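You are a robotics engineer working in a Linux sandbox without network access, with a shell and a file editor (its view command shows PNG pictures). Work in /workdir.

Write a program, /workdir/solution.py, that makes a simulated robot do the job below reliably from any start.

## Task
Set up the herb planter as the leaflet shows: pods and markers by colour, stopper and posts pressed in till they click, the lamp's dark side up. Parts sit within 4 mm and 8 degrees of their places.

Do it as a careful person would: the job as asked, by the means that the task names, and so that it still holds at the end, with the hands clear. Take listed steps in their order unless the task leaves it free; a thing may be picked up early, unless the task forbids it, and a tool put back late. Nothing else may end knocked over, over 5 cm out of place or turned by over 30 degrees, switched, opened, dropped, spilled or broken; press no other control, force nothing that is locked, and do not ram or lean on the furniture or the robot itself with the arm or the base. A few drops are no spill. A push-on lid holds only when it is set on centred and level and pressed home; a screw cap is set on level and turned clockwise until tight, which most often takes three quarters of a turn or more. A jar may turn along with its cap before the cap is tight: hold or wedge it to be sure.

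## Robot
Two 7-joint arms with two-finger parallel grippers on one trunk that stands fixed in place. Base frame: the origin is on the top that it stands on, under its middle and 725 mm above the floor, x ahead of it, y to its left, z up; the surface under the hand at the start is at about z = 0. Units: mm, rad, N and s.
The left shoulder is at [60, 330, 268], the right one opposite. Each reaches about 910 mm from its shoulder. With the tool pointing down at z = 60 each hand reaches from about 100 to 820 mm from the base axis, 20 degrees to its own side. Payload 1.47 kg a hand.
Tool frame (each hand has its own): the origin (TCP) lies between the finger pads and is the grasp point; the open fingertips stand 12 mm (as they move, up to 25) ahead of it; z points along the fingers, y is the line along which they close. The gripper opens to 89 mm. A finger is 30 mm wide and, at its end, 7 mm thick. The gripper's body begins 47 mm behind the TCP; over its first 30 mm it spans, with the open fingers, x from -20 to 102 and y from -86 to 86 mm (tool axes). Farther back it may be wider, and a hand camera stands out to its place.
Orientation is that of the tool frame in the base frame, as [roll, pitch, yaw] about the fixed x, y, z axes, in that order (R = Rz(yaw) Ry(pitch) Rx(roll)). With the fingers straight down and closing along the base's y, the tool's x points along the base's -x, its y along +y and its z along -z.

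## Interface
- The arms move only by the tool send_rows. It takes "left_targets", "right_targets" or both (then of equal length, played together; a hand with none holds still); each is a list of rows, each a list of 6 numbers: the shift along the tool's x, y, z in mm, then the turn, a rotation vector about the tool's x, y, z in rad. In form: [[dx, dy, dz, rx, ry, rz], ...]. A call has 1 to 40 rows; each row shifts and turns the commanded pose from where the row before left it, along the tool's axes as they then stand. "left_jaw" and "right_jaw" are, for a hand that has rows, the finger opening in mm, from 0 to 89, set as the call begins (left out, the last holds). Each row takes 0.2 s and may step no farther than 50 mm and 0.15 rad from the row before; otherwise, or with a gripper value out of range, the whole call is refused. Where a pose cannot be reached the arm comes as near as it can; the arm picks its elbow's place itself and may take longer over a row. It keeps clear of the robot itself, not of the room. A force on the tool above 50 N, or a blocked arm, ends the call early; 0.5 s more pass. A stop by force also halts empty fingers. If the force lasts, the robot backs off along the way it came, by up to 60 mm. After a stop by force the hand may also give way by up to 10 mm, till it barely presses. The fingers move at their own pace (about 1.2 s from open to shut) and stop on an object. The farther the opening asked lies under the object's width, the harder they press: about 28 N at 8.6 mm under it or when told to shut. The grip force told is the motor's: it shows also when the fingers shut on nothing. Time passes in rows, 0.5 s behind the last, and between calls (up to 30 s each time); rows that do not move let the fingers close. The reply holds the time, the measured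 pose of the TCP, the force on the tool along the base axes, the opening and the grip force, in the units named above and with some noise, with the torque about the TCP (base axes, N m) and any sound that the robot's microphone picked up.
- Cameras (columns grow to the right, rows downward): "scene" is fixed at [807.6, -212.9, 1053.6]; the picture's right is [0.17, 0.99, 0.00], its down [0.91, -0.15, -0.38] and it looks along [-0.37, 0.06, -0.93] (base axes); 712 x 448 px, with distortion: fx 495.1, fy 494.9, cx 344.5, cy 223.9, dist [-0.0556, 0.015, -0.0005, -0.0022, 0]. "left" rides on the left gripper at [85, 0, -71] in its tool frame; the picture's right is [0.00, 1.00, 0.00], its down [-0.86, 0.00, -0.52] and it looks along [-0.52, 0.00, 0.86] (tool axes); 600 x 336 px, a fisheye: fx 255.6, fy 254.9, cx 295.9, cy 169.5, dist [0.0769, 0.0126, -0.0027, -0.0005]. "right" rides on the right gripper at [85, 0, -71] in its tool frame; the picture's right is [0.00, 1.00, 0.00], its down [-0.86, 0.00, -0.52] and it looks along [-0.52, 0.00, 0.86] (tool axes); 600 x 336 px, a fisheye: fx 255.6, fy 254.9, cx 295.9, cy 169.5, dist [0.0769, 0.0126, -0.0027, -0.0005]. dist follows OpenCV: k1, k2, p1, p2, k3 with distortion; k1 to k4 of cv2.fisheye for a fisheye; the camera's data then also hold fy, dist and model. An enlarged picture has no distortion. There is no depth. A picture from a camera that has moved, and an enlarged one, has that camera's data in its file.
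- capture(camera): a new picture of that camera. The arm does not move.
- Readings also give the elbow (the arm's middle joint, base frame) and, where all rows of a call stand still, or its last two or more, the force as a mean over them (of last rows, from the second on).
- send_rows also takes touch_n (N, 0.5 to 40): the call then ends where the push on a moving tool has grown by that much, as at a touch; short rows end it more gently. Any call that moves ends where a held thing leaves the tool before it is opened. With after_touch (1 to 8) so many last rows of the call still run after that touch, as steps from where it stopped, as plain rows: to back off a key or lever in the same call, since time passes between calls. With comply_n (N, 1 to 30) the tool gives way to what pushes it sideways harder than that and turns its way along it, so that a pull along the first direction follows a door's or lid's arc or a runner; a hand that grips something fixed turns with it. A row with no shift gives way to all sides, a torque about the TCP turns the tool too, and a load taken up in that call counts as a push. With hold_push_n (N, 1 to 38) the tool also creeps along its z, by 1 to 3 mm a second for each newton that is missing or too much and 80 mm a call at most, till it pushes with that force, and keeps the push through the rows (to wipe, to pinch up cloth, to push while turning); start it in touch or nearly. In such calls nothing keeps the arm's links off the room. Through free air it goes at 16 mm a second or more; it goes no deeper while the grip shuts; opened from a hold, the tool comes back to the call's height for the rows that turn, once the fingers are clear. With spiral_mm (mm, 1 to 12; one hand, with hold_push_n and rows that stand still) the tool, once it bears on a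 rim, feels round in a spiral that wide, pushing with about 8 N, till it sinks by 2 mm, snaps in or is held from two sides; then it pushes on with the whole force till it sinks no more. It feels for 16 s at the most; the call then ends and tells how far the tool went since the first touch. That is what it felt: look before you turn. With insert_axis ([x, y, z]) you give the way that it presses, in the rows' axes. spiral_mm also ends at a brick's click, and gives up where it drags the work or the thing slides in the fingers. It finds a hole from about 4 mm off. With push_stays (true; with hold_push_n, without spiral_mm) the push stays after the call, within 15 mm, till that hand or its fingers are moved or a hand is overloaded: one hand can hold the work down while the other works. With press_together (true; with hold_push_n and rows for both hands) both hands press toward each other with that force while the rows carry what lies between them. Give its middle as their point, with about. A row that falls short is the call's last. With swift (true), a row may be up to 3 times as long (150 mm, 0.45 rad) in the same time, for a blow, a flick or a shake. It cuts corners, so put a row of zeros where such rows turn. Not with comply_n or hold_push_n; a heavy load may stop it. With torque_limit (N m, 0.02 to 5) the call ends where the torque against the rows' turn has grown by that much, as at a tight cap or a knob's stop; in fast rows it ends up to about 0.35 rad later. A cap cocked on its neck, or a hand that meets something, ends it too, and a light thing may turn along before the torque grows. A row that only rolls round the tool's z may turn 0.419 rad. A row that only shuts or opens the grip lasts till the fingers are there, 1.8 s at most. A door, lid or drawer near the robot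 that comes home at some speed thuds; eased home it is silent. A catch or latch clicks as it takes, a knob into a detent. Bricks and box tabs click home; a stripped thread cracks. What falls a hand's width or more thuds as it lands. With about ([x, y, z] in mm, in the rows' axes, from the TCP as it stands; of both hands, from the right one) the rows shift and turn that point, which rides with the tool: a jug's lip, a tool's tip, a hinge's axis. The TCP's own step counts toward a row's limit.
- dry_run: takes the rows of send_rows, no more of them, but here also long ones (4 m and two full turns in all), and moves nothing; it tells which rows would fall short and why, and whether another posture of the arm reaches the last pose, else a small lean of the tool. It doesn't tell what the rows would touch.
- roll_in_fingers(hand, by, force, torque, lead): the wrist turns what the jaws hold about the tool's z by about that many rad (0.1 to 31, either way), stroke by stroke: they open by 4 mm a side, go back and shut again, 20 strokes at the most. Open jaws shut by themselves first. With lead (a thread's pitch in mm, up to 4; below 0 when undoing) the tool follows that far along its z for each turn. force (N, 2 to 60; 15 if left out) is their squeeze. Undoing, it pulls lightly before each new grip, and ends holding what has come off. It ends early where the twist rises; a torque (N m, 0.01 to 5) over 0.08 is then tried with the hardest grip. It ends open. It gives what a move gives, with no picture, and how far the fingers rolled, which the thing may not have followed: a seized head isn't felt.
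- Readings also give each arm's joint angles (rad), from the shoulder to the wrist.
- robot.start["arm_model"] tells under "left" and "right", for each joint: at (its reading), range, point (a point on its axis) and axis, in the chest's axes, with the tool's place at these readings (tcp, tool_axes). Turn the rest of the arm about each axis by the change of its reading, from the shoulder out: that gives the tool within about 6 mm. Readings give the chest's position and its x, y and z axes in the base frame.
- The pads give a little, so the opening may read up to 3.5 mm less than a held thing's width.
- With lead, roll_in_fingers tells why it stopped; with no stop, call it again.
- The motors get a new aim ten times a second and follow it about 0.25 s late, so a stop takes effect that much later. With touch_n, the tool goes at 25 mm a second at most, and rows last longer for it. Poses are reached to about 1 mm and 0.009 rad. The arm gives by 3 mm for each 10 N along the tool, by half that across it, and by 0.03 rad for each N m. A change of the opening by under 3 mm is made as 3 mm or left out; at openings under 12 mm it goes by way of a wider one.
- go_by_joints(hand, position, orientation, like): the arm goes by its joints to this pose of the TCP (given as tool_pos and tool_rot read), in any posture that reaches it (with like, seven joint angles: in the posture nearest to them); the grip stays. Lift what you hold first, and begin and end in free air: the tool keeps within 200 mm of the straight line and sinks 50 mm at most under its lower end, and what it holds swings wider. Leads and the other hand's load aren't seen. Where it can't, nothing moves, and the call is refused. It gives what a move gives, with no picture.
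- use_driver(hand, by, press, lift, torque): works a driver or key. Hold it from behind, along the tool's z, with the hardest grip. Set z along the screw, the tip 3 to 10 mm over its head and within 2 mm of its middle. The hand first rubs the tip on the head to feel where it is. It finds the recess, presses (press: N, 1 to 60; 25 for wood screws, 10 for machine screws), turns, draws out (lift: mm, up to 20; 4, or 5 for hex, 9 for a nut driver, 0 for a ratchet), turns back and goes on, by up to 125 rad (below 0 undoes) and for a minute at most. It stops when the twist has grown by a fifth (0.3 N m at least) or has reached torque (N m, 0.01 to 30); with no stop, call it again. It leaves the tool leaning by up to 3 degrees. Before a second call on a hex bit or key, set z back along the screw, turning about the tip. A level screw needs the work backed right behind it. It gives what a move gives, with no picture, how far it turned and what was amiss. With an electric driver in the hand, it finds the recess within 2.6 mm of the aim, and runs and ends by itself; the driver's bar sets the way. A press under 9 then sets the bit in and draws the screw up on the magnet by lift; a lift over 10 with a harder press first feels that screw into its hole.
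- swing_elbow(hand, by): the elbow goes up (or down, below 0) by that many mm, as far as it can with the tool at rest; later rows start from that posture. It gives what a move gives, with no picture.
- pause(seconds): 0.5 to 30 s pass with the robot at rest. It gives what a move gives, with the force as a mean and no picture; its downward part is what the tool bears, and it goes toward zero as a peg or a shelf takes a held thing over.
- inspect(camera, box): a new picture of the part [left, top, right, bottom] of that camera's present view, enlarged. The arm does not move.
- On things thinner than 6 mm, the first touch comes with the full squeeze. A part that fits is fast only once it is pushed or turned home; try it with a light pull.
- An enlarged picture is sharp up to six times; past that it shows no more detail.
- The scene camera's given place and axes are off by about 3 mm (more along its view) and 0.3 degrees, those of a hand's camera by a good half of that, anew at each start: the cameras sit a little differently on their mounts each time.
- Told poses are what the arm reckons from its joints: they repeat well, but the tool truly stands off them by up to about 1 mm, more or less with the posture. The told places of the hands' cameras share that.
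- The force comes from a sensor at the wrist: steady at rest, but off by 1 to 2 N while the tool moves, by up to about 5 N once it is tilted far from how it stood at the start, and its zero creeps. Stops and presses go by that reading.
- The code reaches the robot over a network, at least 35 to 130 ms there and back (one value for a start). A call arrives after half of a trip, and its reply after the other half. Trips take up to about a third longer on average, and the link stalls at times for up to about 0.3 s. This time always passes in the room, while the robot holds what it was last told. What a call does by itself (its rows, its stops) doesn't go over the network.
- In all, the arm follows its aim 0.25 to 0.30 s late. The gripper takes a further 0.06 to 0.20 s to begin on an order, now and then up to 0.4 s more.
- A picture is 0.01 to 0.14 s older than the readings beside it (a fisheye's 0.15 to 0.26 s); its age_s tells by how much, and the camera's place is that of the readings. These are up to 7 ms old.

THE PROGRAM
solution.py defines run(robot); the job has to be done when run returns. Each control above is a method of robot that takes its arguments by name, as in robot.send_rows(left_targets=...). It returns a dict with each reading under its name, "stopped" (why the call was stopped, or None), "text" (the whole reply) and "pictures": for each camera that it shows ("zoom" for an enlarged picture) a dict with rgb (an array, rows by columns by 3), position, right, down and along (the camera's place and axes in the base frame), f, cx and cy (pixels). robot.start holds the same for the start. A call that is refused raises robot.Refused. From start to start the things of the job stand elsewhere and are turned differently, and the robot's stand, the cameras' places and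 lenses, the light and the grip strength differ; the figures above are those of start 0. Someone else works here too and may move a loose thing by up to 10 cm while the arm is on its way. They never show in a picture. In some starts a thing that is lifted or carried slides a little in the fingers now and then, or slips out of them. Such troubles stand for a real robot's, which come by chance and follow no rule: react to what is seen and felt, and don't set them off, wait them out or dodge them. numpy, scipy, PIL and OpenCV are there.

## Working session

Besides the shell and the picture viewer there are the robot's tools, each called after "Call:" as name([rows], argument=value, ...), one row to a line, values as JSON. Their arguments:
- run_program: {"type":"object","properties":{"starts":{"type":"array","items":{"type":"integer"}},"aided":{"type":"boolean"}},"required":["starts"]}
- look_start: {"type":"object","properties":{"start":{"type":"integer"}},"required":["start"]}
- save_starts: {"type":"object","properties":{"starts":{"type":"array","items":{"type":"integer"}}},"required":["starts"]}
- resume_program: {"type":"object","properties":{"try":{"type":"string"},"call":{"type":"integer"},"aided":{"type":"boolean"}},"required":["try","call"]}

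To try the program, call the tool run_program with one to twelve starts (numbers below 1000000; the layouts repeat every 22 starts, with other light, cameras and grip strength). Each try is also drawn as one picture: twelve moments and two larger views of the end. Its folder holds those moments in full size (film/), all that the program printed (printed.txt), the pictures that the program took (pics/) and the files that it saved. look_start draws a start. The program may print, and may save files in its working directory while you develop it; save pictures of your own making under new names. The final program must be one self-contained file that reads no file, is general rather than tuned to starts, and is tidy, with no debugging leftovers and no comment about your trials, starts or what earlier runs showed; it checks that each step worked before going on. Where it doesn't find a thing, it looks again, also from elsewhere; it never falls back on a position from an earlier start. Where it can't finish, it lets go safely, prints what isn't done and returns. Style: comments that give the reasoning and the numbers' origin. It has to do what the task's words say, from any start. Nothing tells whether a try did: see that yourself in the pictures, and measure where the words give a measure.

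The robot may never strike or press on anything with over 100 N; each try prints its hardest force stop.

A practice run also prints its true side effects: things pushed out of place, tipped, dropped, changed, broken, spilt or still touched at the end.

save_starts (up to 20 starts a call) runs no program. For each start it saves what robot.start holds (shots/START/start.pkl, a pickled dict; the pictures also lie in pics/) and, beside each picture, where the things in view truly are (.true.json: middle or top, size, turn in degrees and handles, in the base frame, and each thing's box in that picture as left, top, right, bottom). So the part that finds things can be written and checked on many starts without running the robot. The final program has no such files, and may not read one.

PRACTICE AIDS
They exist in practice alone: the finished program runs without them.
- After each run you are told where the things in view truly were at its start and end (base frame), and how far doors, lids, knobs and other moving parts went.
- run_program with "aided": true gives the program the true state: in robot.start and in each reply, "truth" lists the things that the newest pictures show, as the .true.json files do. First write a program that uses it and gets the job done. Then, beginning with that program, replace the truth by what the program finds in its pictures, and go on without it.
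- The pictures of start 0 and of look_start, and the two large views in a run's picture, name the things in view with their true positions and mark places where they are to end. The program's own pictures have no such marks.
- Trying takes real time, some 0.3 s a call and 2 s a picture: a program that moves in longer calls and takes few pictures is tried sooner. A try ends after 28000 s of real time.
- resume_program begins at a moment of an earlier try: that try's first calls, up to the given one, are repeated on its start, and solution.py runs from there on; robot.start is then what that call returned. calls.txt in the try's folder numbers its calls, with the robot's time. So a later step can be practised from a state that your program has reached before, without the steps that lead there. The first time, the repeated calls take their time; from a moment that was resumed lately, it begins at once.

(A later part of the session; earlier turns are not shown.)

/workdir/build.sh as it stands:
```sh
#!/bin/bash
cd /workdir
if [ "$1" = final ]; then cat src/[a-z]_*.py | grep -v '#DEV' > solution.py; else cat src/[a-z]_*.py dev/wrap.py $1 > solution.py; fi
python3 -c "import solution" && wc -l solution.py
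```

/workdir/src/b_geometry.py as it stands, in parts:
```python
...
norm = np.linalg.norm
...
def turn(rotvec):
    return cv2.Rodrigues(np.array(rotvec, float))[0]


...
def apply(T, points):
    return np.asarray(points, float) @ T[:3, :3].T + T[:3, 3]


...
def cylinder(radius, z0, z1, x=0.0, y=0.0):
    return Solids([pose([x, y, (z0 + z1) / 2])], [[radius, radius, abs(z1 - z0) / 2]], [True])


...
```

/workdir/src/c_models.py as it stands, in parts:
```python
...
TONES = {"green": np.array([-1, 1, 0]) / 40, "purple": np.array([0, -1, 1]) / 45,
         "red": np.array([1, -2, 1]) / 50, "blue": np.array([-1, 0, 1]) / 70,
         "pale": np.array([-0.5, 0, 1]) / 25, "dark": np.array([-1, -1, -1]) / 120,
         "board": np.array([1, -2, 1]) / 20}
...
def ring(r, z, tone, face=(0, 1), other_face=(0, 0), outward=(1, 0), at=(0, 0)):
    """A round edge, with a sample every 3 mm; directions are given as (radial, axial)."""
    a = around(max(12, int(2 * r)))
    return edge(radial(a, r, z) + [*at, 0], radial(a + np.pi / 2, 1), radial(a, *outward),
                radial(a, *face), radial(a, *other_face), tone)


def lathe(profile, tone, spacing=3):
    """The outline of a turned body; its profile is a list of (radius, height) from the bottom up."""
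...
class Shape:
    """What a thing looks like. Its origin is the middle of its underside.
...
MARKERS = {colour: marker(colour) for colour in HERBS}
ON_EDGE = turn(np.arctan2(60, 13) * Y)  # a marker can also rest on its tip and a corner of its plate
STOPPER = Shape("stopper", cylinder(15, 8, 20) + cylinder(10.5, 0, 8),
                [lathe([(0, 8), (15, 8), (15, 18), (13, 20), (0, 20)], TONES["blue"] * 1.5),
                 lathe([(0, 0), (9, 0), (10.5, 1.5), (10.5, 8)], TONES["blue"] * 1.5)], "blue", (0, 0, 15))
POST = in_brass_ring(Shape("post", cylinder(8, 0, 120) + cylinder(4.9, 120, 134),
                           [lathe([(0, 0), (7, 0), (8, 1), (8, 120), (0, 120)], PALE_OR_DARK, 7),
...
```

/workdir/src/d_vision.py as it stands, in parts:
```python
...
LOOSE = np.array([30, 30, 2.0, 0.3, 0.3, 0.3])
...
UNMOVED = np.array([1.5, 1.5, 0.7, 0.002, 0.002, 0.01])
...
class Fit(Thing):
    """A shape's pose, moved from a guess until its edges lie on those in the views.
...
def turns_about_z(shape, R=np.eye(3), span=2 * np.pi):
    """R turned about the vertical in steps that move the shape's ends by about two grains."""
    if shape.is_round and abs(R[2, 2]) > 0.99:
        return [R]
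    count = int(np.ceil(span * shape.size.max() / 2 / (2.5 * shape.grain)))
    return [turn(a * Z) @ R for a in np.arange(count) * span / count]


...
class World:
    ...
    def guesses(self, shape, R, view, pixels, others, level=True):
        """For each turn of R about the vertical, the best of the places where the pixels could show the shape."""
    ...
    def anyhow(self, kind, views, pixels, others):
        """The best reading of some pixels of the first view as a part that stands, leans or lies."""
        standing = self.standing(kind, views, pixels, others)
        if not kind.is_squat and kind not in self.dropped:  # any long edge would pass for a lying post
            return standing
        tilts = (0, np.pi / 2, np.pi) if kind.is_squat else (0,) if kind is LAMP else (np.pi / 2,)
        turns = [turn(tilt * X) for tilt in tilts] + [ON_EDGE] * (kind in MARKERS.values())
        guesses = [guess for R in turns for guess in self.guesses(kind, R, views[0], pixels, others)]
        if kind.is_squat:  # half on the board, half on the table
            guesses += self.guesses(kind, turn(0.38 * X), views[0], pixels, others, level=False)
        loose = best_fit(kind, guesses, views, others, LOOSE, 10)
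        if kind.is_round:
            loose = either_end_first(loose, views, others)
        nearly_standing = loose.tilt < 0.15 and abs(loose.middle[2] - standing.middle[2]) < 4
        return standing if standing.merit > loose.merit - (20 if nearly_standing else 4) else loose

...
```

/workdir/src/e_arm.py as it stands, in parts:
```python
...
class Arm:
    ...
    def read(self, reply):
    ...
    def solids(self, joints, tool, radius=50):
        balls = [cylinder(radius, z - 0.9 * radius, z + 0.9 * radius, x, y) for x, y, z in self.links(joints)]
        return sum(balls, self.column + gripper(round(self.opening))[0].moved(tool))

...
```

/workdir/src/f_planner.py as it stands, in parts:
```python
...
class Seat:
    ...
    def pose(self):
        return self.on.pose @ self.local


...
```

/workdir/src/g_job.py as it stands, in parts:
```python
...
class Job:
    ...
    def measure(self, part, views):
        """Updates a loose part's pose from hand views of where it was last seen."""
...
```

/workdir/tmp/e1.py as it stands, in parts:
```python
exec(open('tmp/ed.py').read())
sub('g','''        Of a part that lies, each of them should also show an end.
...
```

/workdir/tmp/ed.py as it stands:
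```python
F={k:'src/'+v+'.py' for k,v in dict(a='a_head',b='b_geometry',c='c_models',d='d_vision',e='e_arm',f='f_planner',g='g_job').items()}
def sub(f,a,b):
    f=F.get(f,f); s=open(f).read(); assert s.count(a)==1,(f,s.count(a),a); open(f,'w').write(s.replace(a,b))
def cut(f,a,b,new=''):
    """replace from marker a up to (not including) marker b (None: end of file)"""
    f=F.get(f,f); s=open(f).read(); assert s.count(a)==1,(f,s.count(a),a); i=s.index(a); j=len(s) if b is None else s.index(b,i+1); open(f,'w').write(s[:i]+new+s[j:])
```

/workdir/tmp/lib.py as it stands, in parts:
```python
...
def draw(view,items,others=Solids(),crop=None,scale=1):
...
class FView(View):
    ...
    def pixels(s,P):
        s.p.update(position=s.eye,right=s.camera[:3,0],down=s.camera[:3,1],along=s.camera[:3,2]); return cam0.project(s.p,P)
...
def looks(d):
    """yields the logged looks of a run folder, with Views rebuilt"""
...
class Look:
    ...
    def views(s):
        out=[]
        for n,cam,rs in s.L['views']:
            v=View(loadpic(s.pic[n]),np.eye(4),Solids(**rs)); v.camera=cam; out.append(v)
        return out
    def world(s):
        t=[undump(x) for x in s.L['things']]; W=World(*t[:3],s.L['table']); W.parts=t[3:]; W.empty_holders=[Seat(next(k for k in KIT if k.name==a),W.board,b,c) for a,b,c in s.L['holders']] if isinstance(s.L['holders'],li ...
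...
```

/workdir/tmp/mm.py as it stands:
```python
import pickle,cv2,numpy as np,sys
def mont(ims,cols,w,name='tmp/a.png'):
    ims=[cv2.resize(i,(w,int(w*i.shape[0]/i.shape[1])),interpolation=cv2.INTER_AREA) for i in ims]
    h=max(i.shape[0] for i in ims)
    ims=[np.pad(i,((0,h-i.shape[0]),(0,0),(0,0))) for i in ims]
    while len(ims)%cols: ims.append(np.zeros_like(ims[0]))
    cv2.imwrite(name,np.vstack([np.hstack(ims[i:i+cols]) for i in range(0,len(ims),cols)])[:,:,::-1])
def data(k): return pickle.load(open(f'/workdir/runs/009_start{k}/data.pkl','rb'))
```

```bash
cd /workdir && sed -n 100,177p src/d_vision.py; cat tmp/lib.py; cat tmp/show.py
```

```text
        clear = np.clip(here, 0, 1.5) * ((here >= before) & (here > after))
        best = np.arange(len(points)), (clear * (1 - 0.5 * (out / reach) ** 2)).argmax(1)
        bend = np.minimum(before[best] - 2 * here[best] + after[best], -1e-6)
        offset = out[best[1]] + step * np.clip(0.5 * (before[best] - after[best]) / bend, -0.5, 0.5)
        return points, across, offset, np.clip(1.25 * clear[best] - 0.25, 0, 1), noise

    def agreement(self, shape, T, known):
        """The share of the edges found at pose T; those that only tell of the `known` direction do not count."""
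        _, across, offsets, clear, _ = self.offsets(shape, T, Solids(), 2.0)
        weights = np.minimum(1, 3 - 3 * (across @ known) ** 2)
        return weights @ (clear * np.exp(-0.5 * (offsets / 0.9) ** 2)) / (weights.sum() + 0.5)


class Fit(Thing):
    """A shape's pose, moved from a guess until its edges lie on those in the views.

    `freedom` holds the guess's standard deviations, in the axes and about the origin of `frame`.
    Afterwards `share` is the part of the edges that was found, and `evidence` adds up found less
    missing samples, so that of two poses the one that explains more of the picture wins.
    """

    def __init__(self, shape, guess, views, others, freedom, frame=None, reach=5.0):
        frame = pose(apply(guess, shape.middle)) if frame is None else frame
        axes, change = frame[:3, :3], np.zeros(6)
        super().__init__(shape, guess)
        for reach in np.geomspace(reach, 1.5, 5):
            rows, offsets, clear, noise = [], [], [], []
            for view in views:
                points, across, *found = view.offsets(shape, self.pose, others, reach)
                arms = apply(inverse(frame), points) - change[:3]
                rows.append(np.c_[across @ axes, np.cross(arms, across @ axes), np.ones(len(points))])
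                for pile, values in zip((offsets, clear, noise), found):
                    pile.append(np.broadcast_to(values, len(points)))
            rows, offsets, clear, noise = (np.concatenate(pile) for pile in (rows, offsets, clear, noise))
            # Blur and light swell an outline a little; a seventh unknown keeps that from passing for nearness.
            step = robust_step(rows, offsets, clear / noise ** 2, np.maximum(noise, reach / 4),
                               [*freedom, 0.2], np.r_[change, 0])
            change += step[:6]
            self.pose = frame @ pose(change[:3], turn(change[3:])) @ inverse(frame) @ guess
        found = clear * np.exp(-0.5 * ((offsets - rows @ step) / (1.5 * noise)) ** 2)
        self.samples = len(found)
        self.share, self.evidence = found.sum() / max(len(found), 12), (found - 0.5).sum()
        # A cylinder's outline is much the same either way up, so a fallen pose has to be clearly better.
        self.merit = self.evidence - min(11, 3 + 0.04 * self.samples) * max(0.0, self.tilt - 0.6)


def robust_step(rows, offsets, weights, scale, freedom, change):
    """A least squares step in which offsets far beyond `scale` count little."""
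    step, prior = np.zeros(len(change)), 1 / np.asarray(freedom) ** 2
    for widen in (3, 1.5, 1, 1):
        # Neighbouring samples share their errors, so about four of them count as one.
        w = weights / 4 / (1 + ((offsets - rows @ step) / (2 * widen * scale)) ** 2) ** 2
        step = np.linalg.solve((rows.T * w) @ rows + np.diag(prior), rows.T @ (w * offsets) - prior * change)
    return step


def best_shift(shape, T, shifts, views, others):
    """Tries pose T at each of the shifts, by the step in tone across some of its edge samples."""
    scores = 0
    for view in views:
        points, across, tones = view.edges(shape, T, others)
        if len(points) < 8:
            return -np.inf, T
        some = np.linspace(0, len(points) - 1, min(len(points), 48)).astype(int)
        probe = 0.8 * shape.grain * across[some]
        inside, outside = (view.colours_when_shifted(points[some] + side * probe, shifts) for side in (-1, 1))
        steps = (inside - outside) @ tones[some].astype(np.float32)
        scores += np.tanh(0.7 * np.maximum(steps[..., 0], steps[..., 1])).mean(0)
    return scores.max(), shifted(T, shifts[scores.argmax()])


def best_fit(shape, guesses, views, others, freedom, count=4, frame=None):
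    """Fits the best few of the (score, pose) guesses and keeps the one with the most evidence."""
    guesses = sorted(guesses, key=lambda guess: -guess[0])[:count]
    fits = [Fit(shape, T, views, others, freedom, frame, 2 * shape.grain) for _, T in guesses]
    return max(fits, key=lambda fit: fit.merit)


import sys,glob,pickle,time
sys.path.insert(0,'/workdir/tmp')
from mm import *
for _f in sorted(glob.glob('/workdir/src/[a-z]_*.py')): exec(compile(open(_f).read(),_f,'exec'),globals())
np.set_printoptions(precision=2,suppress=True,linewidth=160)
def shape_of(n):
    w=n.split()
    if 'pod' in w: return PODS[w[0]]
    if 'marker' in w: return MARKERS[w[0]]
    return dict(planter=PLANTER,basket=BASKET,dome=DOME,lamp=LAMP,stopper=STOPPER,post=POST)[w[-1]]
def true_pose(t): return pose(list(t['centre'][:2])+[t['foot_top_z'][0] if 'foot_top_z' in t else 12],turn(np.radians(t.get('yaw',0))*Z))
def draw(view,items,others=Solids(),crop=None,scale=1):
    im=np.ascontiguousarray(view.image.clip(0,255).astype(np.uint8))
    im=cv2.resize(im,None,fx=scale,fy=scale,interpolation=cv2.INTER_CUBIC)
    for sh,T in items:
        p,a,o,c,n=view.offsets(sh,T,others,1.5)
        for uv,oo,cc in zip(view.pixels(p),o,c):
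            g=cc*np.exp(-.5*(oo/1.5/n)**2)
            cv2.circle(im,tuple((((uv+.5)*scale-.5)*16).astype(int)),20,(0,255,255) if g>.5 else (255,0,255),-1,cv2.LINE_AA,4)
    if crop is not None:
        u,v=(view.pixels(crop[0])*scale).astype(int); r=int(crop[1]/view.pixel_size(crop[0])*scale)
        im=cv2.getRectSubPix(im,(2*r,2*r),(float(u),float(v)))
    return im
sys.path.insert(0,'/workdir/dev'); import cam0
class FView(View):
    def __init__(s,p,*a): View.__init__(s,p,*a); s.p=dict(p)
    def pixels(s,P):
        s.p.update(position=s.eye,right=s.camera[:3,0],down=s.camera[:3,1],along=s.camera[:3,2]); return cam0.project(s.p,P)
def tune(make,params,cases,freedom,iters=4,reach=2.0):
    """cases: list of [views,pose,others]; joint fit of shape params"""
    names=list(params); p=np.array([params[n] for n in names],float)
    for it in range(iters):
        sh=make(**dict(zip(names,p))); dP=[]
        for i in range(len(p)):
            for e in (1e-4,-1e-4):
                q=p.copy(); q[i]+=e; s2=make(**dict(zip(names,q)))
                if s2.edges.shape==sh.edges.shape: break
            dP.append((s2.edges[:,0]-sh.edges[:,0])/e)
        dP=np.array(dP); H=np.eye(len(p))*.3; g=np.zeros(len(p)); sh_=[]
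        for c in cases:
            f=Fit(sh,c[1],c[0],c[2],freedom,reach=3); c[1]=T=f.pose; sh_.append(f.share); A=[];b=[];w=[]
            for v in c[0]:
                P,a,o,cl,n=v.offsets(sh,T,c[2],reach)
                if not len(P): continue
                idx=norm(apply(inverse(T),P)[:,None]-sh.edges[None,:,0],axis=2).argmin(1)
                A.append(np.c_[np.einsum('pnj,nj->np',dP[:,idx],a@T[:3,:3]),a,np.cross(P-apply(T,sh.middle),a)]);b.append(o);w.append(cl/n**2/(1+(o/1.2)**2)**2/4)
            if not A: continue
            A,b,w=map(np.concatenate,(A,b,w)); M=(A.T*w)@A; r=A.T@(w*b); m=len(p)
            K=M[:m,m:]@np.linalg.inv(M[m:,m:]+np.diag(1/np.array(freedom)**2)); H+=M[:m,:m]-K@M[m:,:m]; g+=r[:m]-K@r[m:]
        p+=np.linalg.solve(H,g)
    print(sh.name,len(cases),'share',np.round(np.percentile(sh_,[0,50,100]),2),' '.join(f'{n}={v:.2f}±{s:.2f}' for n,v,s in zip(names,p,np.sqrt(np.diag(np.linalg.inv(H))))))
    return sh
import json
def loadpic(f):
    j=json.load(open(f[:-4]+'.json')); j['rgb']=cv2.imread(f)[:,:,::-1]; return j
def undist(p):
    K=np.array([[p['f'],0,p['cx']],[0,p['fy'],p['cy']],[0,0,1]]); K2=K.copy(); K2[1,1]=p['f']
    q=dict(p); q['rgb']=cv2.undistort(np.ascontiguousarray(p['rgb']),K,np.array(p['dist']),None,K2); return q
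def report(W,truth):
    out=[]; left=list(W.parts)
    for t in truth:
        if t['name']=='herb planter': continue
        c=[p for p in left if p.kind is shape_of(t['name'])]
        p=min(c,key=lambda p:norm(p.middle-t['centre']),default=None)
        if p is None or norm(p.middle-t['centre'])>25: out.append(f"MISSED {t['name']} {t['centre']} tilt {t['tilt']}"); continue
        left.remove(p); e=norm(p.middle-t['centre'])
        if e>4 or abs(np.degrees(p.tilt)-t['tilt'])>5 or p.share<.65: out.append(f"{p.kind.name} e{e:.0f} tilt {np.degrees(p.tilt):.0f}/{t['tilt']} s{p.share:.2f}/{p.samples}")
    return '; '.join(out+[f"extra {p.kind.name} {apply(inverse(W.board.pose),p.middle).round()} t{p.tilt:.1f} s{p.share:.2f}/{p.samples}" for p in left])
def wire(im,view,solids,col=(0,0,255),scale=1):
    for T,h,r in zip(solids.poses,solids.half,solids.is_round):
        base=radial(around(24),1) if r else np.array([[1,1,0],[1,-1,0],[-1,-1,0],[-1,1,0]])
        lo,hi=[(view.pixels(apply(T,(base+z*Z)*h))*scale*16).clip(-1e6,1e6).astype(np.int32) for z in(-1,1)]
        cv2.polylines(im,[lo,hi]+([] if r else list(np.stack([lo,hi],1))),True,col,1,cv2.LINE_AA,4)
    return im
def why(P,a,T,op):
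    pts=gripper(round(max(op,a.opening)))[1]
    if a.load: pts=np.vstack([pts,apply(a.load_pose,a.load.kind.points)])
    S=P.obstacles(a)+P.ground(); S2=S.only(norm(S.poses[:,:2,3]-a.shoulder[:2],axis=1)>1)
    for nm,sh in (('up',a.shaft(a.aim,a.joints)),('down',a.shaft(T,a.posture(T)))):
        print('     ',nm,' '.join(f'{s.tool[2,3]:.0f}:{S.clearance(apply(s.tool,pts)):.0f}/{S2.clearance(a.links(s.joints),99)-48:.0f}/{s.joints[1]:.1f}' for s in sh))
def looks(d):
    """yields the logged looks of a run folder, with Views rebuilt"""
    import os
    calls=[l.split() for l in open(d+'/calls.log')]
    ns=[int(c[0]) for c in calls if c[2]=='inspect']; fs=sorted(glob.glob(d+'/pics/*zoom.png'),key=lambda f:int(os.path.basename(f).split('_')[0]))
    pic=dict(zip(ns,fs)); f=open(d+'/looks.pkl','rb'); out=[]
    while True:
        try: out.append(Look(pickle.load(f),pic))
        except EOFError: return out
SH={s.name:s for s in [PLANTER,BOARD,LEAFLET,*KIT]}
def undump(t): return Thing(SH[t[0]].with_holder if t[1] else SH[t[0]],t[2])
class Look:
    def __init__(s,L,pic): s.L,s.pic,s.tag,s.n=L,pic,L['tag'],L['views'][0][0]; s.fits=[undump(t) for t in L['fits']]; s.truth=L['truth']
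    def views(s):
        out=[]
        for n,cam,rs in s.L['views']:
            v=View(loadpic(s.pic[n]),np.eye(4),Solids(**rs)); v.camera=cam; out.append(v)
        return out
    def world(s):
        t=[undump(x) for x in s.L['things']]; W=World(*t[:3],s.L['table']); W.parts=t[3:]; W.empty_holders=[Seat(next(k for k in KIT if k.name==a),W.board,b,c) for a,b,c in s.L['holders']] if isinstance(s.L['holders'],list) else []; return W
class R_: pass
def planner_at(d,n):
    l=[l for l in looks(d) if l.n<=n][-1]; W=l.world(); r=R_(); r.start=pickle.load(open(f'shots/{int(d.split("start")[1])%22}/start.pkl','rb'))
    arms=[Arm(r,s) for s in('left','right')]
    for a,(s,T,lp,j,op) in zip(arms,l.L['arms']):
        a.tool,a.joints,a.opening=T,j,op; a.aim=a.rest if apart(T,a.rest)<3 else T
    P=Planner(W,arms); P.unseen=Solids(); return l,W,arms,P
# usage: show.py run_dir:n[:radius] ...   draws logged looks (first view n) around the fit
exec(open('/workdir/tmp/lib.py').read())
ims=[];cache={}
for a in sys.argv[3:]:
    d,n,*r=a.split(':'); d='runs/'+d.replace('_','_start'); L=cache.setdefault(d,looks(d)); n=int(n)
    l=max([l for l in L if max(v[0] for v in l.L['views'])<=n],key=lambda l:max(v[0] for v in l.L['views']))
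    for v in l.views()[:2]:
        f=l.fits[:1]; rad=float(r[0]) if r else 50
        ims.append(draw(v,[(t.shape,t.pose) for t in f] if len(r)<2 else [],crop=(f[0].middle,rad) if f and rad else None))
mont(ims,int(sys.argv[1]),int(sys.argv[2]),'tmp/o.png')
```

```bash
cd /workdir && python3 tmp/show.py 4 300 042_5:195:40 042_11:194:40 042_5:286:40 042_5:246:40 2>&1 | tail -3
```

```text
(no output)
```

View /workdir/tmp/o.png

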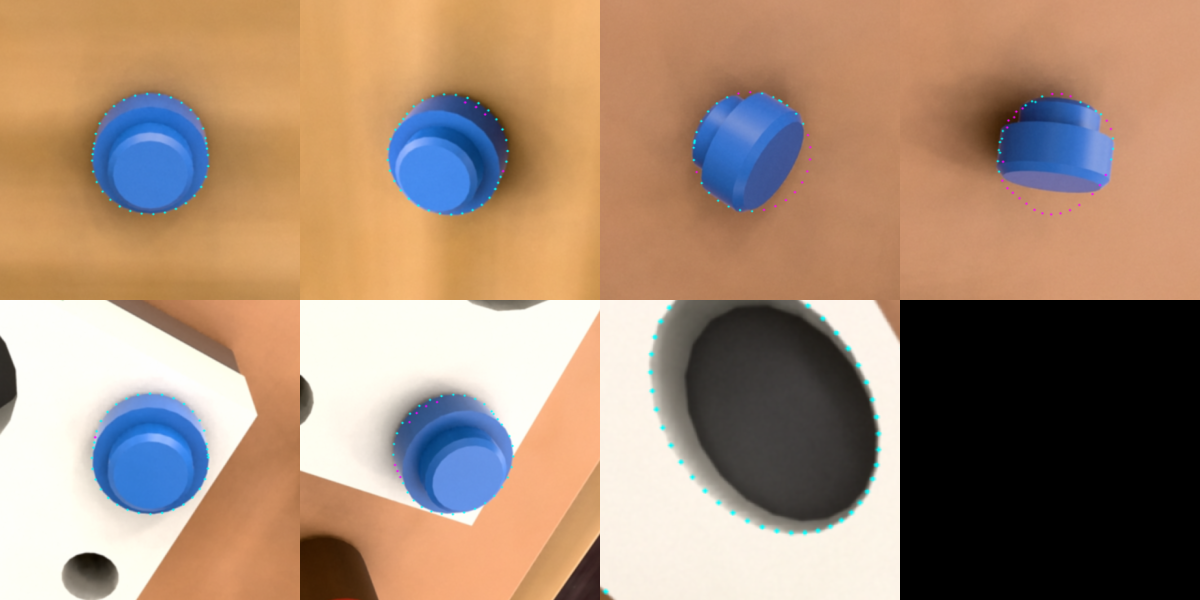

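```bash
cd /workdir && sed -n 210,262p src/d_vision.py; grep -n "^LOOSE\|^FREE\|^STANDING\|^UNMOVED" src/*.py; ls -d runs/*/pics | wc -l; ls -d runs/*/pics | head -1
```

```text
def turns_about_z(shape, R=np.eye(3), span=2 * np.pi):
    """R turned about the vertical in steps that move the shape's ends by about two grains."""
    if shape.is_round and abs(R[2, 2]) > 0.99:
        return [R]
    count = int(np.ceil(span * shape.size.max() / 2 / (2.5 * shape.grain)))
    return [turn(a * Z) @ R for a in np.arange(count) * span / count]


def blobs(view, mask, spacing):
    """The pixels of each patch of a mask, thinned out to about `spacing` mm."""
    # Highlights, lettering and a pod's seed hole leave gaps of up to 14 mm in a patch.
    gap = int(7 / view.pixel_size(view.at_height(view.centre[None], 40)[0])) * 2 + 1
    mask = cv2.erode(cv2.dilate(mask.astype(np.uint8), np.ones((gap + 4, gap + 4))), np.ones((gap, gap)))
    count, labels, stats, middles = cv2.connectedComponentsWithStats(mask)
    for label in range(1, count):
        left, top, width, height, area = stats[label]
        step = spacing / view.pixel_size(view.at_height(middles[[label]], 40)[0])
        grid = np.mgrid[left:left + width - 1:step, top:top + height - 1:step].reshape(2, -1).T
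        grid = grid[labels[grid[:, 1].round().astype(int), grid[:, 0].round().astype(int)] == label]
        if len(grid) >= 6 and area > 50:
            yield grid


def find_planter(view):
    seeds = [view.at_height(pixels, BOARD_TOP + PLANTER_TOP) for pixels in blobs(view, view.mask("pale"), 6)]
    seeds = [places[(places[:, 0] > 0) & (norm(places, axis=1) < 1000)] for places in seeds]
    seeds = [(places, places.mean(0)) for places in seeds if len(places) > 150]  # a fifth of its top at least
    guesses = [best_shift(PLANTER, pose(middle - R @ PLANTER.spot, R), places - middle, [view], Solids())
               for places, middle in seeds for R in turns_about_z(PLANTER)]
    return best_fit(PLANTER, guesses, [view], Solids(), STANDING, 8) if guesses else None


def find_around(shape, centre, reach, turns, view, others):
    """Looks for a large thing at all places within `reach` of a point."""
    steps = np.arange(-reach, reach + 1, shape.grain)
    shifts = np.array(list(itertools.product(steps, steps, [0.0])))
    guesses = [best_shift(shape, pose(centre, R), shifts, [view], others) for R in turns]
    return best_fit(shape, guesses, [view], others, STANDING)


def either_end_first(fit, views, others):
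    """A cylinder's outline does not tell its ends apart, so its marks are also tried the other way round."""
    flipped = fit.pose @ pose(2 * fit.shape.middle, turn(np.pi * X))
    return max(fit, Fit(fit.shape, flipped, views, others, LOOSE), key=lambda fit: fit.merit)


def find_perched(kind, middle, views, others):
    """The pose of a squat part within 30 mm of a point. It may rest on anything, so this takes two views."""
    shifts = np.array(list(itertools.product(np.arange(-30, 31, 4.0), repeat=3)))
    turns = [R for tilt in np.linspace(0, np.pi, 9) for R in turns_about_z(kind, turn(tilt * X))]
    guesses = [best_shift(kind, pose(middle - R @ kind.middle, R), shifts, views, others) for R in turns]
src/d_vision.py:4:STANDING = np.array([30, 30, 0.03, 0.0003, 0.0003, 0.3])
src/d_vision.py:5:LOOSE = np.array([30, 30, 2.0, 0.3, 0.3, 0.3])
src/d_vision.py:6:FREE = np.array([30, 30, 30, 0.3, 0.3, 0.3])
src/d_vision.py:7:UNMOVED = np.array([1.5, 1.5, 0.7, 0.002, 0.002, 0.01])
63
runs/033_start0/pics
```

```bash
cd /workdir && python3 - <<'E'
exec(open('tmp/ed.py').read())
sub('c','''ON_EDGE = turn(np.arctan2(60, 13) * Y)  # a marker can also rest on its tip and a corner of its plate
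''','')
sub('c','''(10.5, 1.5), (10.5, 8)], TONES["blue"] * 1.5)], "blue", (0, 0, 15))
''','''(10.5, 1.5), (10.5, 8)], TONES["blue"] * 1.5),
                 # Only the bright end of its stem tells when it is upside down, so that edge counts twice.
                 *[ring(10.4, 1.5, -TONES["dark"] * 3, face=(0, -1))] * 2], "blue", (0, 0, 15))
# A marker can also rest on its tip and a corner of its plate, and the stopper on the rims of its stem and its head.
ON_EDGE = {STOPPER: [turn(1.0 * X)], **dict.fromkeys(MARKERS.values(), [turn(np.arctan2(60, 13) * Y)])}
''')
sub('d','''[ON_EDGE] * (kind in MARKERS.values())''','''ON_EDGE.get(kind, [])''')
E
cat > tmp/y1.py <<'E'
# re-reads all logged two-view measurements of the stopper
exec(open('/workdir/tmp/lib.py').read())
log=lambda *a,**k:None; vs_truth=lambda *a:None
bad=n=0
for d in sorted(sum((glob.glob(f'runs/{r}_start*') for r in sys.argv[1:]),[])):
    L=[l for l in looks(d) if l.tag=='measure' and l.fits[0].kind is STOPPER and len(l.L['views'])>1]
    for l in L[:6]:
        W=l.world(); W.dropped.add(STOPPER); p=next(p for p in W.parts if p.kind is STOPPER)
        t=[t for t in (l.truth.values() if isinstance(l.truth,dict) else l.truth) if 'stopper' in t['name']]
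        if not t: continue
        t=t[0]; J=Job.__new__(Job); J.world=W; V=l.views()
        try: J.measure(p,V)
        except Trouble: print('trouble')
        f=Fit(STOPPER,p.pose,V,W.solids(p),UNMOVED)
        e=norm(p.middle-t['centre']); wrong=abs(np.degrees(p.tilt)-t['tilt'])>8; bad+=wrong; n+=1
        print(d[5:],l.n,f"old {np.degrees(l.fits[0].tilt):.0f} new {np.degrees(p.tilt):.0f} true {t['tilt']} e{e:.1f} s{f.share:.2f}/{f.samples}",'WRONG'*int(wrong))
print(bad,n)
E
python3 tmp/y1.py 040 041 042
```

```text
Traceback (most recent call last):
  File "/workdir/tmp/y1.py", line 6, in <module>
    L=[l for l in looks(d) if l.tag=='measure' and l.fits[0].kind is STOPPER and len(l.L['views'])>1]
                  ~~~~~^^^
  File "<string>", line 84, in looks
FileNotFoundError: [Errno 2] No such file or directory: 'runs/040_start254/calls.log'
```

```bash
cd /workdir && python3 tmp/y1.py 041 042
```

```text
041_start16 146 old 0 new 0 true 0 e0.2 s0.84/76 
041_start16 154 old 0 new 0 true 0 e0.5 s0.84/112 
041_start2 113 old 90 new 91 true 90 e0.4 s0.75/125 
041_start2 121 old 91 new 91 true 90 e0.3 s0.73/169 
041_start2 142 old 0 new 0 true 0 e0.6 s0.88/77 
041_start2 152 old 0 new 0 true 0 e0.5 s0.91/112 
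041_start2 209 old 0 new 0 true 0 e0.3 s0.91/77 
041_start2 215 old 0 new 0 true 0 e0.4 s0.91/113 
041_start20 117 old 0 new 0 true 0 e0.2 s0.92/73 
041_start20 126 old 0 new 0 true 0 e0.2 s0.93/109 
041_start4 103 old 45 new 45 true 45 e2.3 s0.91/83 
041_start4 113 old 45 new 45 true 45 e2.0 s0.87/126 
041_start9 115 old 11 new 11 true 57 e2.6 s0.65/78 WRONG
041_start9 126 old 93 new 57 true 57 e0.4 s0.87/127 
041_start9 130 old 57 new 56 true 57 e0.5 s0.87/128 
041_start9 134 old 57 new 57 true 57 e0.5 s0.90/126 
041_start9 159 old 0 new 0 true 0 e0.5 s0.93/79 
041_start9 169 old 0 new 0 true 0 e0.4 s0.92/115 
042_start11 189 old 17 new 57 true 57 e0.4 s0.86/93 
042_start11 197 old 99 new 57 true 57 e0.4 s0.86/138 
042_start11 202 old 18 new 57 true 57 e0.3 s0.88/130 
042_start11 206 old 13 new 57 true 57 e0.3 s0.87/129 
042_start11 210 old 103 new 54 true 57 e0.6 s0.79/133 
042_start11 213 old 11 new 57 true 57 e0.3 s0.87/135 
042_start5 190 old 1 new 1 true 180 e5.5 s0.91/75 WRONG
042_start5 198 old 1 new 1 true 180 e5.6 s0.92/112 WRONG
042_start5 283 old 2 new 2 true 180 e5.5 s0.91/72 WRONG
042_start5 289 old 2 new 2 true 180 e5.5 s0.90/108 WRONG
042_start5 386 old 1 new 1 true 180 e5.6 s0.89/72 WRONG
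042_start5 392 old 1 new 1 true 180 e5.5 s0.91/108 WRONG
7 30
```

```bash
cd /workdir && cat > tmp/y2.py <<'E'
exec(open('/workdir/tmp/lib.py').read())
ims=[]
for d,n in (('runs/042_start5',190),('runs/042_start5',283),('runs/041_start9',115)):
    l=next(l for l in looks(d) if l.tag=='measure' and l.n==n); W=l.world(); V=l.views(); W.dropped.add(STOPPER)
    t=[t for t in (l.truth.values() if isinstance(l.truth,dict) else l.truth) if 'stopper' in t['name']][0]
    p=next(p for p in W.parts if p.kind is STOPPER); O=W.solids(p)
    fs=[Fit(STOPPER,pose(t['centre']-R@STOPPER.middle,R),V,O,LOOSE) for R in turns_about_z(STOPPER,turn(np.radians(t['tilt'])*X))]
    f=max(fs,key=lambda f:f.merit); o=Fit(STOPPER,l.fits[0].pose,V,O,LOOSE)
    print(n,'true',f.share,f.samples,f.merit,f.tilt,'old',o.share,o.samples,o.merit, len(fs))
    steps=np.arange(-30,31,3.); px=V[0].pixels(apply(p.pose,STOPPER.spot)+np.array(list(itertools.product(steps,steps,[0]))))
    for tilt in (0,1,1.57,np.pi):
        g=W.guesses(STOPPER,turn(tilt*X),V[0],px,O); print(tilt,[(round(float(s),2),round(Fit(STOPPER,T,V,O,LOOSE,None,6).merit)) for s,T in g])
    ims+=[draw(v,[(STOPPER,f.pose)],crop=(f.middle,30)) for v in V]
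mont(ims,6,220,'tmp/o.png')
E
python3 tmp/y2.py
```

```text
190 true 0.7451364775021128 182 18.89870877058851 3.101569079260314 old 0.8823208939622017 76 29.05638794112732 1
0 [(1.0, 30)]
1 [(0.93, 19), (0.99, 18), (0.99, 18), (1.0, -3), (0.99, 9), (1.0, -5), (1.0, -4), (0.9, 2), (0.8, -4), (0.79, 21), (0.79, 27), (0.82, 13), (0.87, 16)]
1.57 [(0.67, -18), (0.8, 16), (0.9, 6), (0.93, -6), (0.92, -3), (0.83, -6), (0.74, -12), (0.79, -22), (0.63, -12), (0.54, -8), (0.53, -14), (0.59, -12), (0.88, -15)]
3.141592653589793 [(0.87, 17)]
283 true 0.6976813791203272 183 10.313451645755336 3.106031078804705 old 0.9241778865865758 72 30.540807834233462 1
0 [(0.94, 32)]
1 [(0.85, -4), (0.95, -6), (0.98, -7), (0.97, -5), (0.97, 12), (0.98, 7), (0.97, 12), (0.96, 11), (0.91, 13), (0.83, 11), (0.74, 13), (0.72, 25), (0.75, 3)]
1.57 [(0.86, -30), (0.68, -46), (0.77, -7), (0.82, -4), (0.91, -2), (0.91, -1), (0.85, 4), (0.73, 10), (0.76, -24), (0.53, -26), (0.39, -17), (0.48, -52), (0.45, -48)]
3.141592653589793 [(0.77, 6)]
115 true 0.8933029795461312 84 30.571212715494422 0.9877732022611022 old 0.6664875416927095 78 12.98602825203134 13
0 [(0.87, 15)]
1 [(0.81, 10), (0.77, 14), (0.74, 13), (0.8, 9), (0.91, -26), (0.84, -14), (0.86, -10), (0.88, 11), (0.87, 6), (0.89, 10), (0.94, 9), (0.9, 14), (0.88, 15)]
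1.57 [(0.51, -7), (0.45, -13), (0.82, -39), (0.81, -33), (0.67, -17), (0.83, -9), (0.85, -13), (0.86, -31), (0.86, -2), (0.61, 7), (0.54, 8), (0.87, 5), (0.57, -5)]
3.141592653589793 [(0.5, -49)]
```

View /workdir/tmp/o.png

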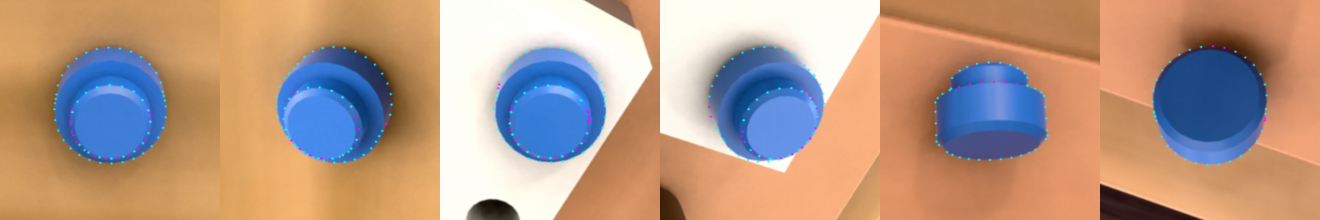

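```bash
cd /workdir && python3 - <<'E'
exec(open('tmp/ed.py').read())
cut('c','STOPPER = Shape(','# A marker can also rest','''BLUE_OR_BRIGHT = np.array([TONES["blue"] * 1.5, -TONES["dark"] * 3])  # upside down, its stem shows against its head
STOPPER = Shape("stopper", cylinder(15, 8, 20) + cylinder(10.5, 0, 8),
                [lathe([(0, 8), (15, 8), (15, 18), (13, 20), (0, 20)], TONES["blue"] * 1.5),
                 lathe([(0, 0), (9, 0), (10.5, 1.5), (10.5, 8)], BLUE_OR_BRIGHT),
                 ring(10.4, 1.5, BLUE_OR_BRIGHT, face=(0, -1))], "blue", (0, 0, 15))
''')
sub('d','''        self.merit = self.evidence - min(11, 3 + 0.04 * self.samples) * max(0.0, self.tilt - 0.6)
''','''        fallen = max(0.0, self.tilt - 0.6) * (shape is not STOPPER)
        self.merit = self.evidence - min(11, 3 + 0.04 * self.samples) * fallen
''')
E
grep -n "STOPPER = " -B2 -A8 src/c_models.py | cut -c1-130; python3 tmp/y1.py 041 042 | grep "WRONG\|180\|^[0-9]* [0-9]*$"; python3 tmp/y2.py | grep true
```

```text
155-MARKERS = {colour: marker(colour) for colour in HERBS}
156-BLUE_OR_BRIGHT = np.array([TONES["blue"] * 1.5, -TONES["dark"] * 3])  # upside down, its stem shows against its head
157:STOPPER = Shape("stopper", cylinder(15, 8, 20) + cylinder(10.5, 0, 8),
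158-                [lathe([(0, 8), (15, 8), (15, 18), (13, 20), (0, 20)], TONES["blue"] * 1.5),
159-                 lathe([(0, 0), (9, 0), (10.5, 1.5), (10.5, 8)], BLUE_OR_BRIGHT),
160-                 ring(10.4, 1.5, BLUE_OR_BRIGHT, face=(0, -1))], "blue", (0, 0, 15))
161-# A marker can also rest on its tip and a corner of its plate, and the stopper on the rims of its stem and its head.
162-ON_EDGE = {STOPPER: [turn(1.0 * X)], **dict.fromkeys(MARKERS.values(), [turn(np.arctan2(60, 13) * Y)])}
163-POST = in_brass_ring(Shape("post", cylinder(8, 0, 120) + cylinder(4.9, 120, 134),
164-                           [lathe([(0, 0), (7, 0), (8, 1), (8, 120), (0, 120)], PALE_OR_DARK, 7),
165-                            lathe([(4.9, 124), (4.9, 132), (3.3, 134), (0, 134)], PALE_OR_DARK),
041_start9 115 old 11 new 41 true 57 e1.3 s0.68/81 WRONG
042_start11 210 old 103 new 48 true 57 e0.9 s0.65/134 WRONG
042_start5 190 old 1 new 177 true 180 e0.7 s0.85/142 
042_start5 198 old 1 new 177 true 180 e0.7 s0.86/217 
042_start5 283 old 2 new 177 true 180 e1.5 s0.85/143 
042_start5 289 old 2 new 178 true 180 e1.4 s0.83/214 
042_start5 386 old 1 new 178 true 180 e0.8 s0.83/143 
042_start5 392 old 1 new 178 true 180 e0.8 s0.82/213 
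2 30
190 true 0.861302447214004 142 51.304947504388565 3.0966697159923564 old 0.8823208939622017 76 29.05638794112732 1
283 true 0.8270392610091777 142 46.43957506330322 3.094503003795129 old 0.9241778865865758 72 30.540807834233462 1
115 true 0.8879899989642195 82 31.815179915066 0.9847034798014416 old 0.6497780172520362 79 11.83246336291087 13
```

```bash
cd /workdir && ls runs/*/calls.log | cut -d/ -f2 | cut -d_ -f1 | uniq -c | tail; sed -i "s/ and len(l.L\['views'\])>1\]/]/" tmp/y1.py && sed -i "s/^    L=\[l for l in looks/    if not glob.glob(d+'\/calls.log') or not glob.glob(d+'\/pics'): continue\n    L=[l for l in looks/" tmp/y1.py && python3 tmp/y1.py 033 034 035 036 037 038 041 042 | grep "WRONG\|trouble\|^[0-9]* [0-9]*$"
```

```text
     12 029
      1 031
      4 032
      4 033
      3 034
      1 036
      1 037
     10 038
      6 041
      4 042
041_start9 115 old 11 new 41 true 57 e1.3 s0.68/81 WRONG
042_start11 210 old 103 new 48 true 57 e0.9 s0.65/134 WRONG
2 50
```

```bash
cd /workdir && ./build.sh dev/stop.py && ls dev
```

```text
2172 solution.py
base0.py
cam0.py
collect.py
drop.py
drop2.py
edge.py
sh.py
stop.py
wrap.py
x.py
x1.py
x2.py
```

Call:
run_program(starts=[5,11], aided=true)

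```text
start 5: the program ran to its end; ended at 915 s after 815 calls; force stops 0; side effects: none; picture: runs/043_start5/film.png
truly, at the start (base frame, mm): herb planter middle [543.0, -48.0, 42.0], turned 91.0 degrees; seed basket middle [568.0, -367.0, 34.0], turned 138.0 degrees; green seed pod middle [479.0, -284.0, 36.0], turned 91.0 degrees; seedling dome middle [553.0, 157.0, 31.0], turned 91.0 degrees; green herb marker middle [402.0, 249.0, 52.0], turned 91.0 degrees; seed basket middle [429.0, -441.0, 22.0], turned -6.0 degrees; purple seed pod middle [469.0, 150.0, 36.0], turned 91.0 degrees; seedling dome middle [606.0, 244.0, 31.0], turned 91.0 degrees; purple herb marker middle [526.0, 252.0, 52.0], turned 91.0 degrees; seed basket middle [645.0, -76.0, 34.0], turned 49.0 degrees; red seed pod middle [583.0, -262.0, 36.0], turned 161.0 degrees; seedling dome middle [640.0, 21.0, 31.0], turned -123.0 degrees; red herb marker middle [464.0, 250.0, 52.0], turned 91.0 degrees; grow lamp middle [423.0, -51.0, 59.0], turned 91.0 degrees; filler stopper middle [432.0, 200.0, 22.0], turned 91.0 degrees; lamp post middle [398.0, -231.0, 79.0], turned 91.0 degrees
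truly, at the end (base frame, mm): herb planter middle [544.0, -48.0, 42.0], turned 91.0 degrees; seed basket middle [568.0, -367.0, 34.0], turned 138.0 degrees; green seed pod middle [479.0, -284.0, 36.0], turned 91.0 degrees; seedling dome middle [554.0, 157.0, 31.0], turned 91.0 degrees; green herb marker middle [515.0, -83.0, 80.0], turned 91.0 degrees; seed basket middle [429.0, -441.0, 22.0], turned -6.0 degrees; purple seed pod middle [469.0, 150.0, 36.0], turned 91.0 degrees; seedling dome middle [607.0, 244.0, 31.0], turned 91.0 degrees; purple herb marker middle [526.0, 252.0, 52.0], turned 91.0 degrees; seed basket middle [645.0, -76.0, 34.0], turned 49.0 degrees; red seed pod middle [584.0, -262.0, 36.0], turned 161.0 degrees; seedling dome middle [640.0, 21.0, 31.0], turned -123.0 degrees; red herb marker middle [464.0, 250.0, 52.0], turned 91.0 degrees; grow lamp middle [424.0, -51.0, 59.0], turned 91.0 degrees; filler stopper middle [569.0, -176.0, 74.0], turned 12.0 degrees; lamp post middle [398.0, -231.0, 79.0], turned 91.0 degrees
Setback: the green marker does not go in.
Setback: the green marker does not go in.
Setback: the stopper is not between the fingers.
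Setback: the stopper has not clicked.
Setback: the stopper has not clicked.
Setback: the stopper has not clicked.
Setback: the stopper has not clicked.
Setback: the stopper has not clicked.
Setback: the stopper has not clicked.
Setback: the stopper has not clicked.
Setback: the stopper has not clicked.
GAVE UP stopper

start 11: the program ran to its end; ended at 398 s after 288 calls; force stops 0; side effects: none; picture: runs/043_start11/film.png
truly, at the start (base frame, mm): herb planter middle [530.0, 64.0, 42.0], turned 88.0 degrees; seed basket middle [507.0, -246.0, 34.0], turned -158.0 degrees; green seed pod middle [475.0, -164.0, 36.0], turned -93.0 degrees; seedling dome middle [639.0, 83.0, 31.0], turned 131.0 degrees; green herb marker middle [405.0, 367.0, 52.0], turned 88.0 degrees; seed basket middle [404.0, -290.0, 28.0], turned -173.0 degrees; purple seed pod middle [483.0, 279.0, 36.0], turned 23.0 degrees; seedling dome middle [650.0, 185.0, 31.0], turned -151.0 degrees; purple herb marker middle [529.0, 364.0, 52.0], turned 88.0 degrees; seed basket middle [378.0, -167.0, 34.0], turned 88.0 degrees; red seed pod middle [558.0, -174.0, 36.0], turned -164.0 degrees; seedling dome middle [671.0, 358.0, 27.0], turned 70.0 degrees; red herb marker middle [467.0, 366.0, 52.0], turned 88.0 degrees; grow lamp middle [410.0, 67.0, 59.0], turned 88.0 degrees; filler stopper middle [432.0, 317.0, 22.0], turned 88.0 degrees; lamp post middle [375.0, -112.0, 79.0], turned 88.0 degrees
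truly, at the end (base frame, mm): herb planter middle [530.0, 63.0, 42.0], turned 89.0 degrees; seed basket middle [507.0, -246.0, 34.0], turned -158.0 degrees; green seed pod middle [475.0, -164.0, 36.0], turned -93.0 degrees; seedling dome middle [639.0, 83.0, 31.0], turned 131.0 degrees; green herb marker middle [498.0, 28.0, 80.0], turned -91.0 degrees; seed basket middle [404.0, -290.0, 28.0], turned -173.0 degrees; purple seed pod middle [483.0, 279.0, 36.0], turned 23.0 degrees; seedling dome middle [650.0, 185.0, 31.0], turned -151.0 degrees; purple herb marker middle [529.0, 364.0, 52.0], turned 88.0 degrees; seed basket middle [378.0, -167.0, 34.0], turned 88.0 degrees; red seed pod middle [558.0, -174.0, 36.0], turned -164.0 degrees; seedling dome middle [671.0, 357.0, 27.0], turned 70.0 degrees; red herb marker middle [467.0, 365.0, 52.0], turned 88.0 degrees; grow lamp middle [410.0, 67.0, 59.0], turned 88.0 degrees; filler stopper middle [548.0, -65.0, 74.0], turned 126.0 degrees; lamp post middle [375.0, -112.0, 79.0], turned 88.0 degrees
Setback: the green marker does not go in.
Setback: the post does not go in.
```

```bash
cd /workdir && awk '/DROP/{f=1} f' runs/043_start5/log.txt | grep -v "ease" | cut -c1-150 | head -84
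```

```text
164 240s DROP [524.1 351.85 0. ]
180 248s again post [394. 148. 79.] t0.0
180 248s ===== stopper
188 260s measure stopper s0.93/75 moved [-0.41 0.89 0. ] T[-0. 0.9 0. ] tilt 0/0
188 260s plan left 1.51 [526.25 383.09 36.18] [ 0.25 0.05 -0.97] 48 direct
191 266s measure stopper s0.94/111 moved [-0.06 -0.06 0. ] T[-0.1 0.8 0. ] tilt 0/0
198 273s last s0.00/36 [0. 0. 0.]
199 274s TROUBLE the stopper is not between the fingers
211 278s again post [394. 148. 79.] t0.0
211 278s ===== stopper
221 289s measure stopper s0.92/77 moved [-0.58 1.19 0. ] T[0.2 0.3 0. ] tilt 0/0
221 289s plan left 1.51 [476.49 450.67 36.17] [ 0.25 0.05 -0.97] 48 direct
226 296s measure stopper s0.93/113 moved [-0.04 -0.06 -0. ] T[ 0.2 0.3 -0. ] tilt 0/0
233 304s last s0.94/36 [-0.35 -0.31 -0.01]
234 305s grip 29.10 28.20 [-0.3 0. 0.2]
238 309s load s0.96/25 change 0.16 was T[ 0.4 0.3 -0.3] tilt 0/0 now T[ 0.3 0.3 -0.2] tilt 0/0
243 314s down 0.00 -0.12 True [-0.4 0.1 0.6] T[-0. 0.8 -0.1] tilt 0/0
252 325s measure stopper s0.95/75 moved [0.13 1.19 0. ] T[0.2 1. 0. ] tilt 0/0
252 325s plan left 1.52 [520.43 352.99 36.17] [ 0.26 0. -0.97] 48 direct
257 332s measure stopper s0.93/111 moved [ 0.02 -0.15 0. ] T[0.2 0.9 0. ] tilt 0/0
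261 336s last s0.93/36 [-0.5 -0.28 0.01]
262 338s grip 29.60 28.40 [-0.2 0.5 0.2]
266 344s load s0.64/30 change 0.22 was T[0.7 0.2 0.4] tilt 0/0 now T[0.6 0.4 0.5] tilt 0/0
267 344s planter s0.94/65 [ 0.2 -0.49 0.16] T[1. 0.4 0.5] tilt 0/0 dyaw 0.4
272 350s down 0.00 0.84 True [-1. 0.2 0.9] T[ 0.3 0.2 -0.4] tilt 1/1
274 351s planter s0.94/42 [ 0.01 0.04 -0.07] T[1.1 0.4 0.5] tilt 0/0 dyaw 0.5
275 352s nudge [ 566.3 -172.1 101.4] [-1.2 0.5 3. ]
276 353s nudge [ 566.1 -171.9 101.4] [-0.2 -0.7 4.7]
277 354s nudge [ 566.2 -172.1 101.3] [-1.6 1.4 7.3]
278 354s nudge [ 566.2 -172.1 101.3] [-2.4 1.3 9.5]
279 355s nudge [ 566.2 -172.1 101.2] [-2.2 1.9 11.7]
280 356s nudge [ 566.2 -172.2 101.1] [-3.3 3.2 14.1]
281 357s nudge [ 566.1 -172. 101. ] [-1.7 1.3 15.4]
282 358s nudge [ 566.2 -172.1 100.7] [-3.3 2.9 18. ]
283 359s nudge [ 566. -171.9 100.7] [-1.8 1.2 18.1]
284 359s nudge [ 565.9 -171.9 100.2] [-2.6 0.7 20.6]
285 360s nudge [ 565.9 -172. 100.2] [-3.9 1.8 22.8]
286 361s nudge [ 565.9 -172.1 100.2] [-2.7 2.7 25. ]
287 362s nudge [ 565.9 -172.1 100.2] [-2.2 1. 26.3]
288 363s nudge [ 565.9 -172.3 100.2] [-3. 1.5 28.7]
289 364s nudge [ 565.9 -172.4 100.2] [-1.1 4.7 31.7]
290 364s nudge [ 565.9 -172.3 100.3] [-2. 2.5 31.6]
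291 365s nudge [ 565.9 -172.3 100.3] [-2. 1. 33.7]
292 366s nudge [ 565.9 -172.4 100.3] [ 0.4 4. 34.9]
293 367s >> stopped in row 1 (left hand): the arm was blocked (hand on something outside); the commanded pose is now the measured one
293 367s press -0.11 [ 0. -0.2 0.3] T[ 0.5 0.7 -0.4] tilt 2/0
294 368s >> heard: snap
305 384s planter s0.93/214 [-0.63 0.08 0.23] T[0.4 0.5 0.7] tilt 0/0 dyaw 0.5
305 384s check s0.91/43 [-0.09 -1.04 -0.61] 0.00 T[-0.3 1.1 0.9] tilt 0/0
315 401s nudge [ 569.5 -174.5 108.3] [-2.3 -0.8 6.9]
316 402s nudge [ 569.5 -174.5 108.3] [-4.4 -1.8 10.8]
317 403s nudge [ 569.5 -174.5 108.3] [-3.2 -0.6 12.9]
318 404s nudge [ 569.5 -174.5 108.3] [-2.9 -1.1 15.2]
319 404s nudge [ 569.5 -174.5 108.2] [-4.7 -1.9 18.9]
320 405s nudge [ 569.5 -174.5 108.2] [-3.5 -0.7 21.3]
321 406s nudge [ 569.5 -174.5 108.2] [-2.9 -0.9 23.7]
322 407s nudge [ 569.5 -174.5 108.2] [-4. -1.4 25.4]
323 408s nudge [ 569.4 -174.5 108.2] [-3. -0.2 27.9]
324 408s nudge [ 569.4 -174.5 108.2] [-2.7 -0.8 30.4]
325 409s nudge [ 569.5 -174.5 108.2] [-4.5 -1.1 34. ]
326 410s nudge [ 569.4 -174.5 108.2] [-4.7 -2. 36.9]
327 411s nudge [ 569.4 -174.5 108.3] [-4.3 -1.1 40.6]
328 412s nudge [ 569.4 -174.5 108.3] [-3.4 -1.5 41.6]
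329 412s nudge [ 569.4 -174.5 108.3] [-4.1 -1.5 43.3]
341 422s fingerpress -0.56 [1.5 0.1 2. ]
352 438s planter s0.94/243 [ 0.51 -0.76 0.38] T[ 0.9 -0.3 1.1] tilt 0/0 dyaw 0.5
352 438s check s0.93/44 [ 0.19 -0.46 -0.53] 0.00 T[0.2 0.3 1.2] tilt 0/0
352 438s TROUBLE the stopper has not clicked
364 442s again post [394. 148. 79.] t0.0
364 442s ===== stopper
371 455s planter s0.97/106 [ 0.48 0.27 -1.11] T[ 1.4 -0. -0. ] tilt 0/0 dyaw 0.4
371 455s check s0.94/45 [-0.35 -0.45 0.02] 0.00 T[ 0.5 0.6 -0.1] tilt 0/0
377 464s nudge [ 570.2 -175.1 108.5] [-1.7 -1.1 3.5]
378 464s nudge [ 570.2 -175.1 108.4] [-1.2 -0.1 5.8]
379 465s nudge [ 570.2 -175.1 108.4] [-3.2 -0.8 9.5]
380 466s nudge [ 570.2 -175.1 108.4] [-3.3 -1.3 12.1]
381 467s nudge [ 570.2 -175.1 108.3] [-5.2 -1.7 15.9]
382 468s nudge [ 570.2 -175.1 108.3] [-4. -1. 18.2]
383 468s nudge [ 570.2 -175.1 108.3] [-3.2 -1.3 20.9]
384 469s nudge [ 570.2 -175.1 108.3] [-2.9 -1.4 23.2]
385 470s nudge [ 570.2 -175.2 108.3] [-4.1 -0.9 26.3]
386 471s nudge [ 570.2 -175.2 108.3] [-3.7 -1.3 29.1]
387 472s nudge [ 570.2 -175.2 108.2] [-6.1 -2.1 32.8]
388 473s nudge [ 570.1 -175.2 108.3] [-2.6 -0.8 34.2]
```

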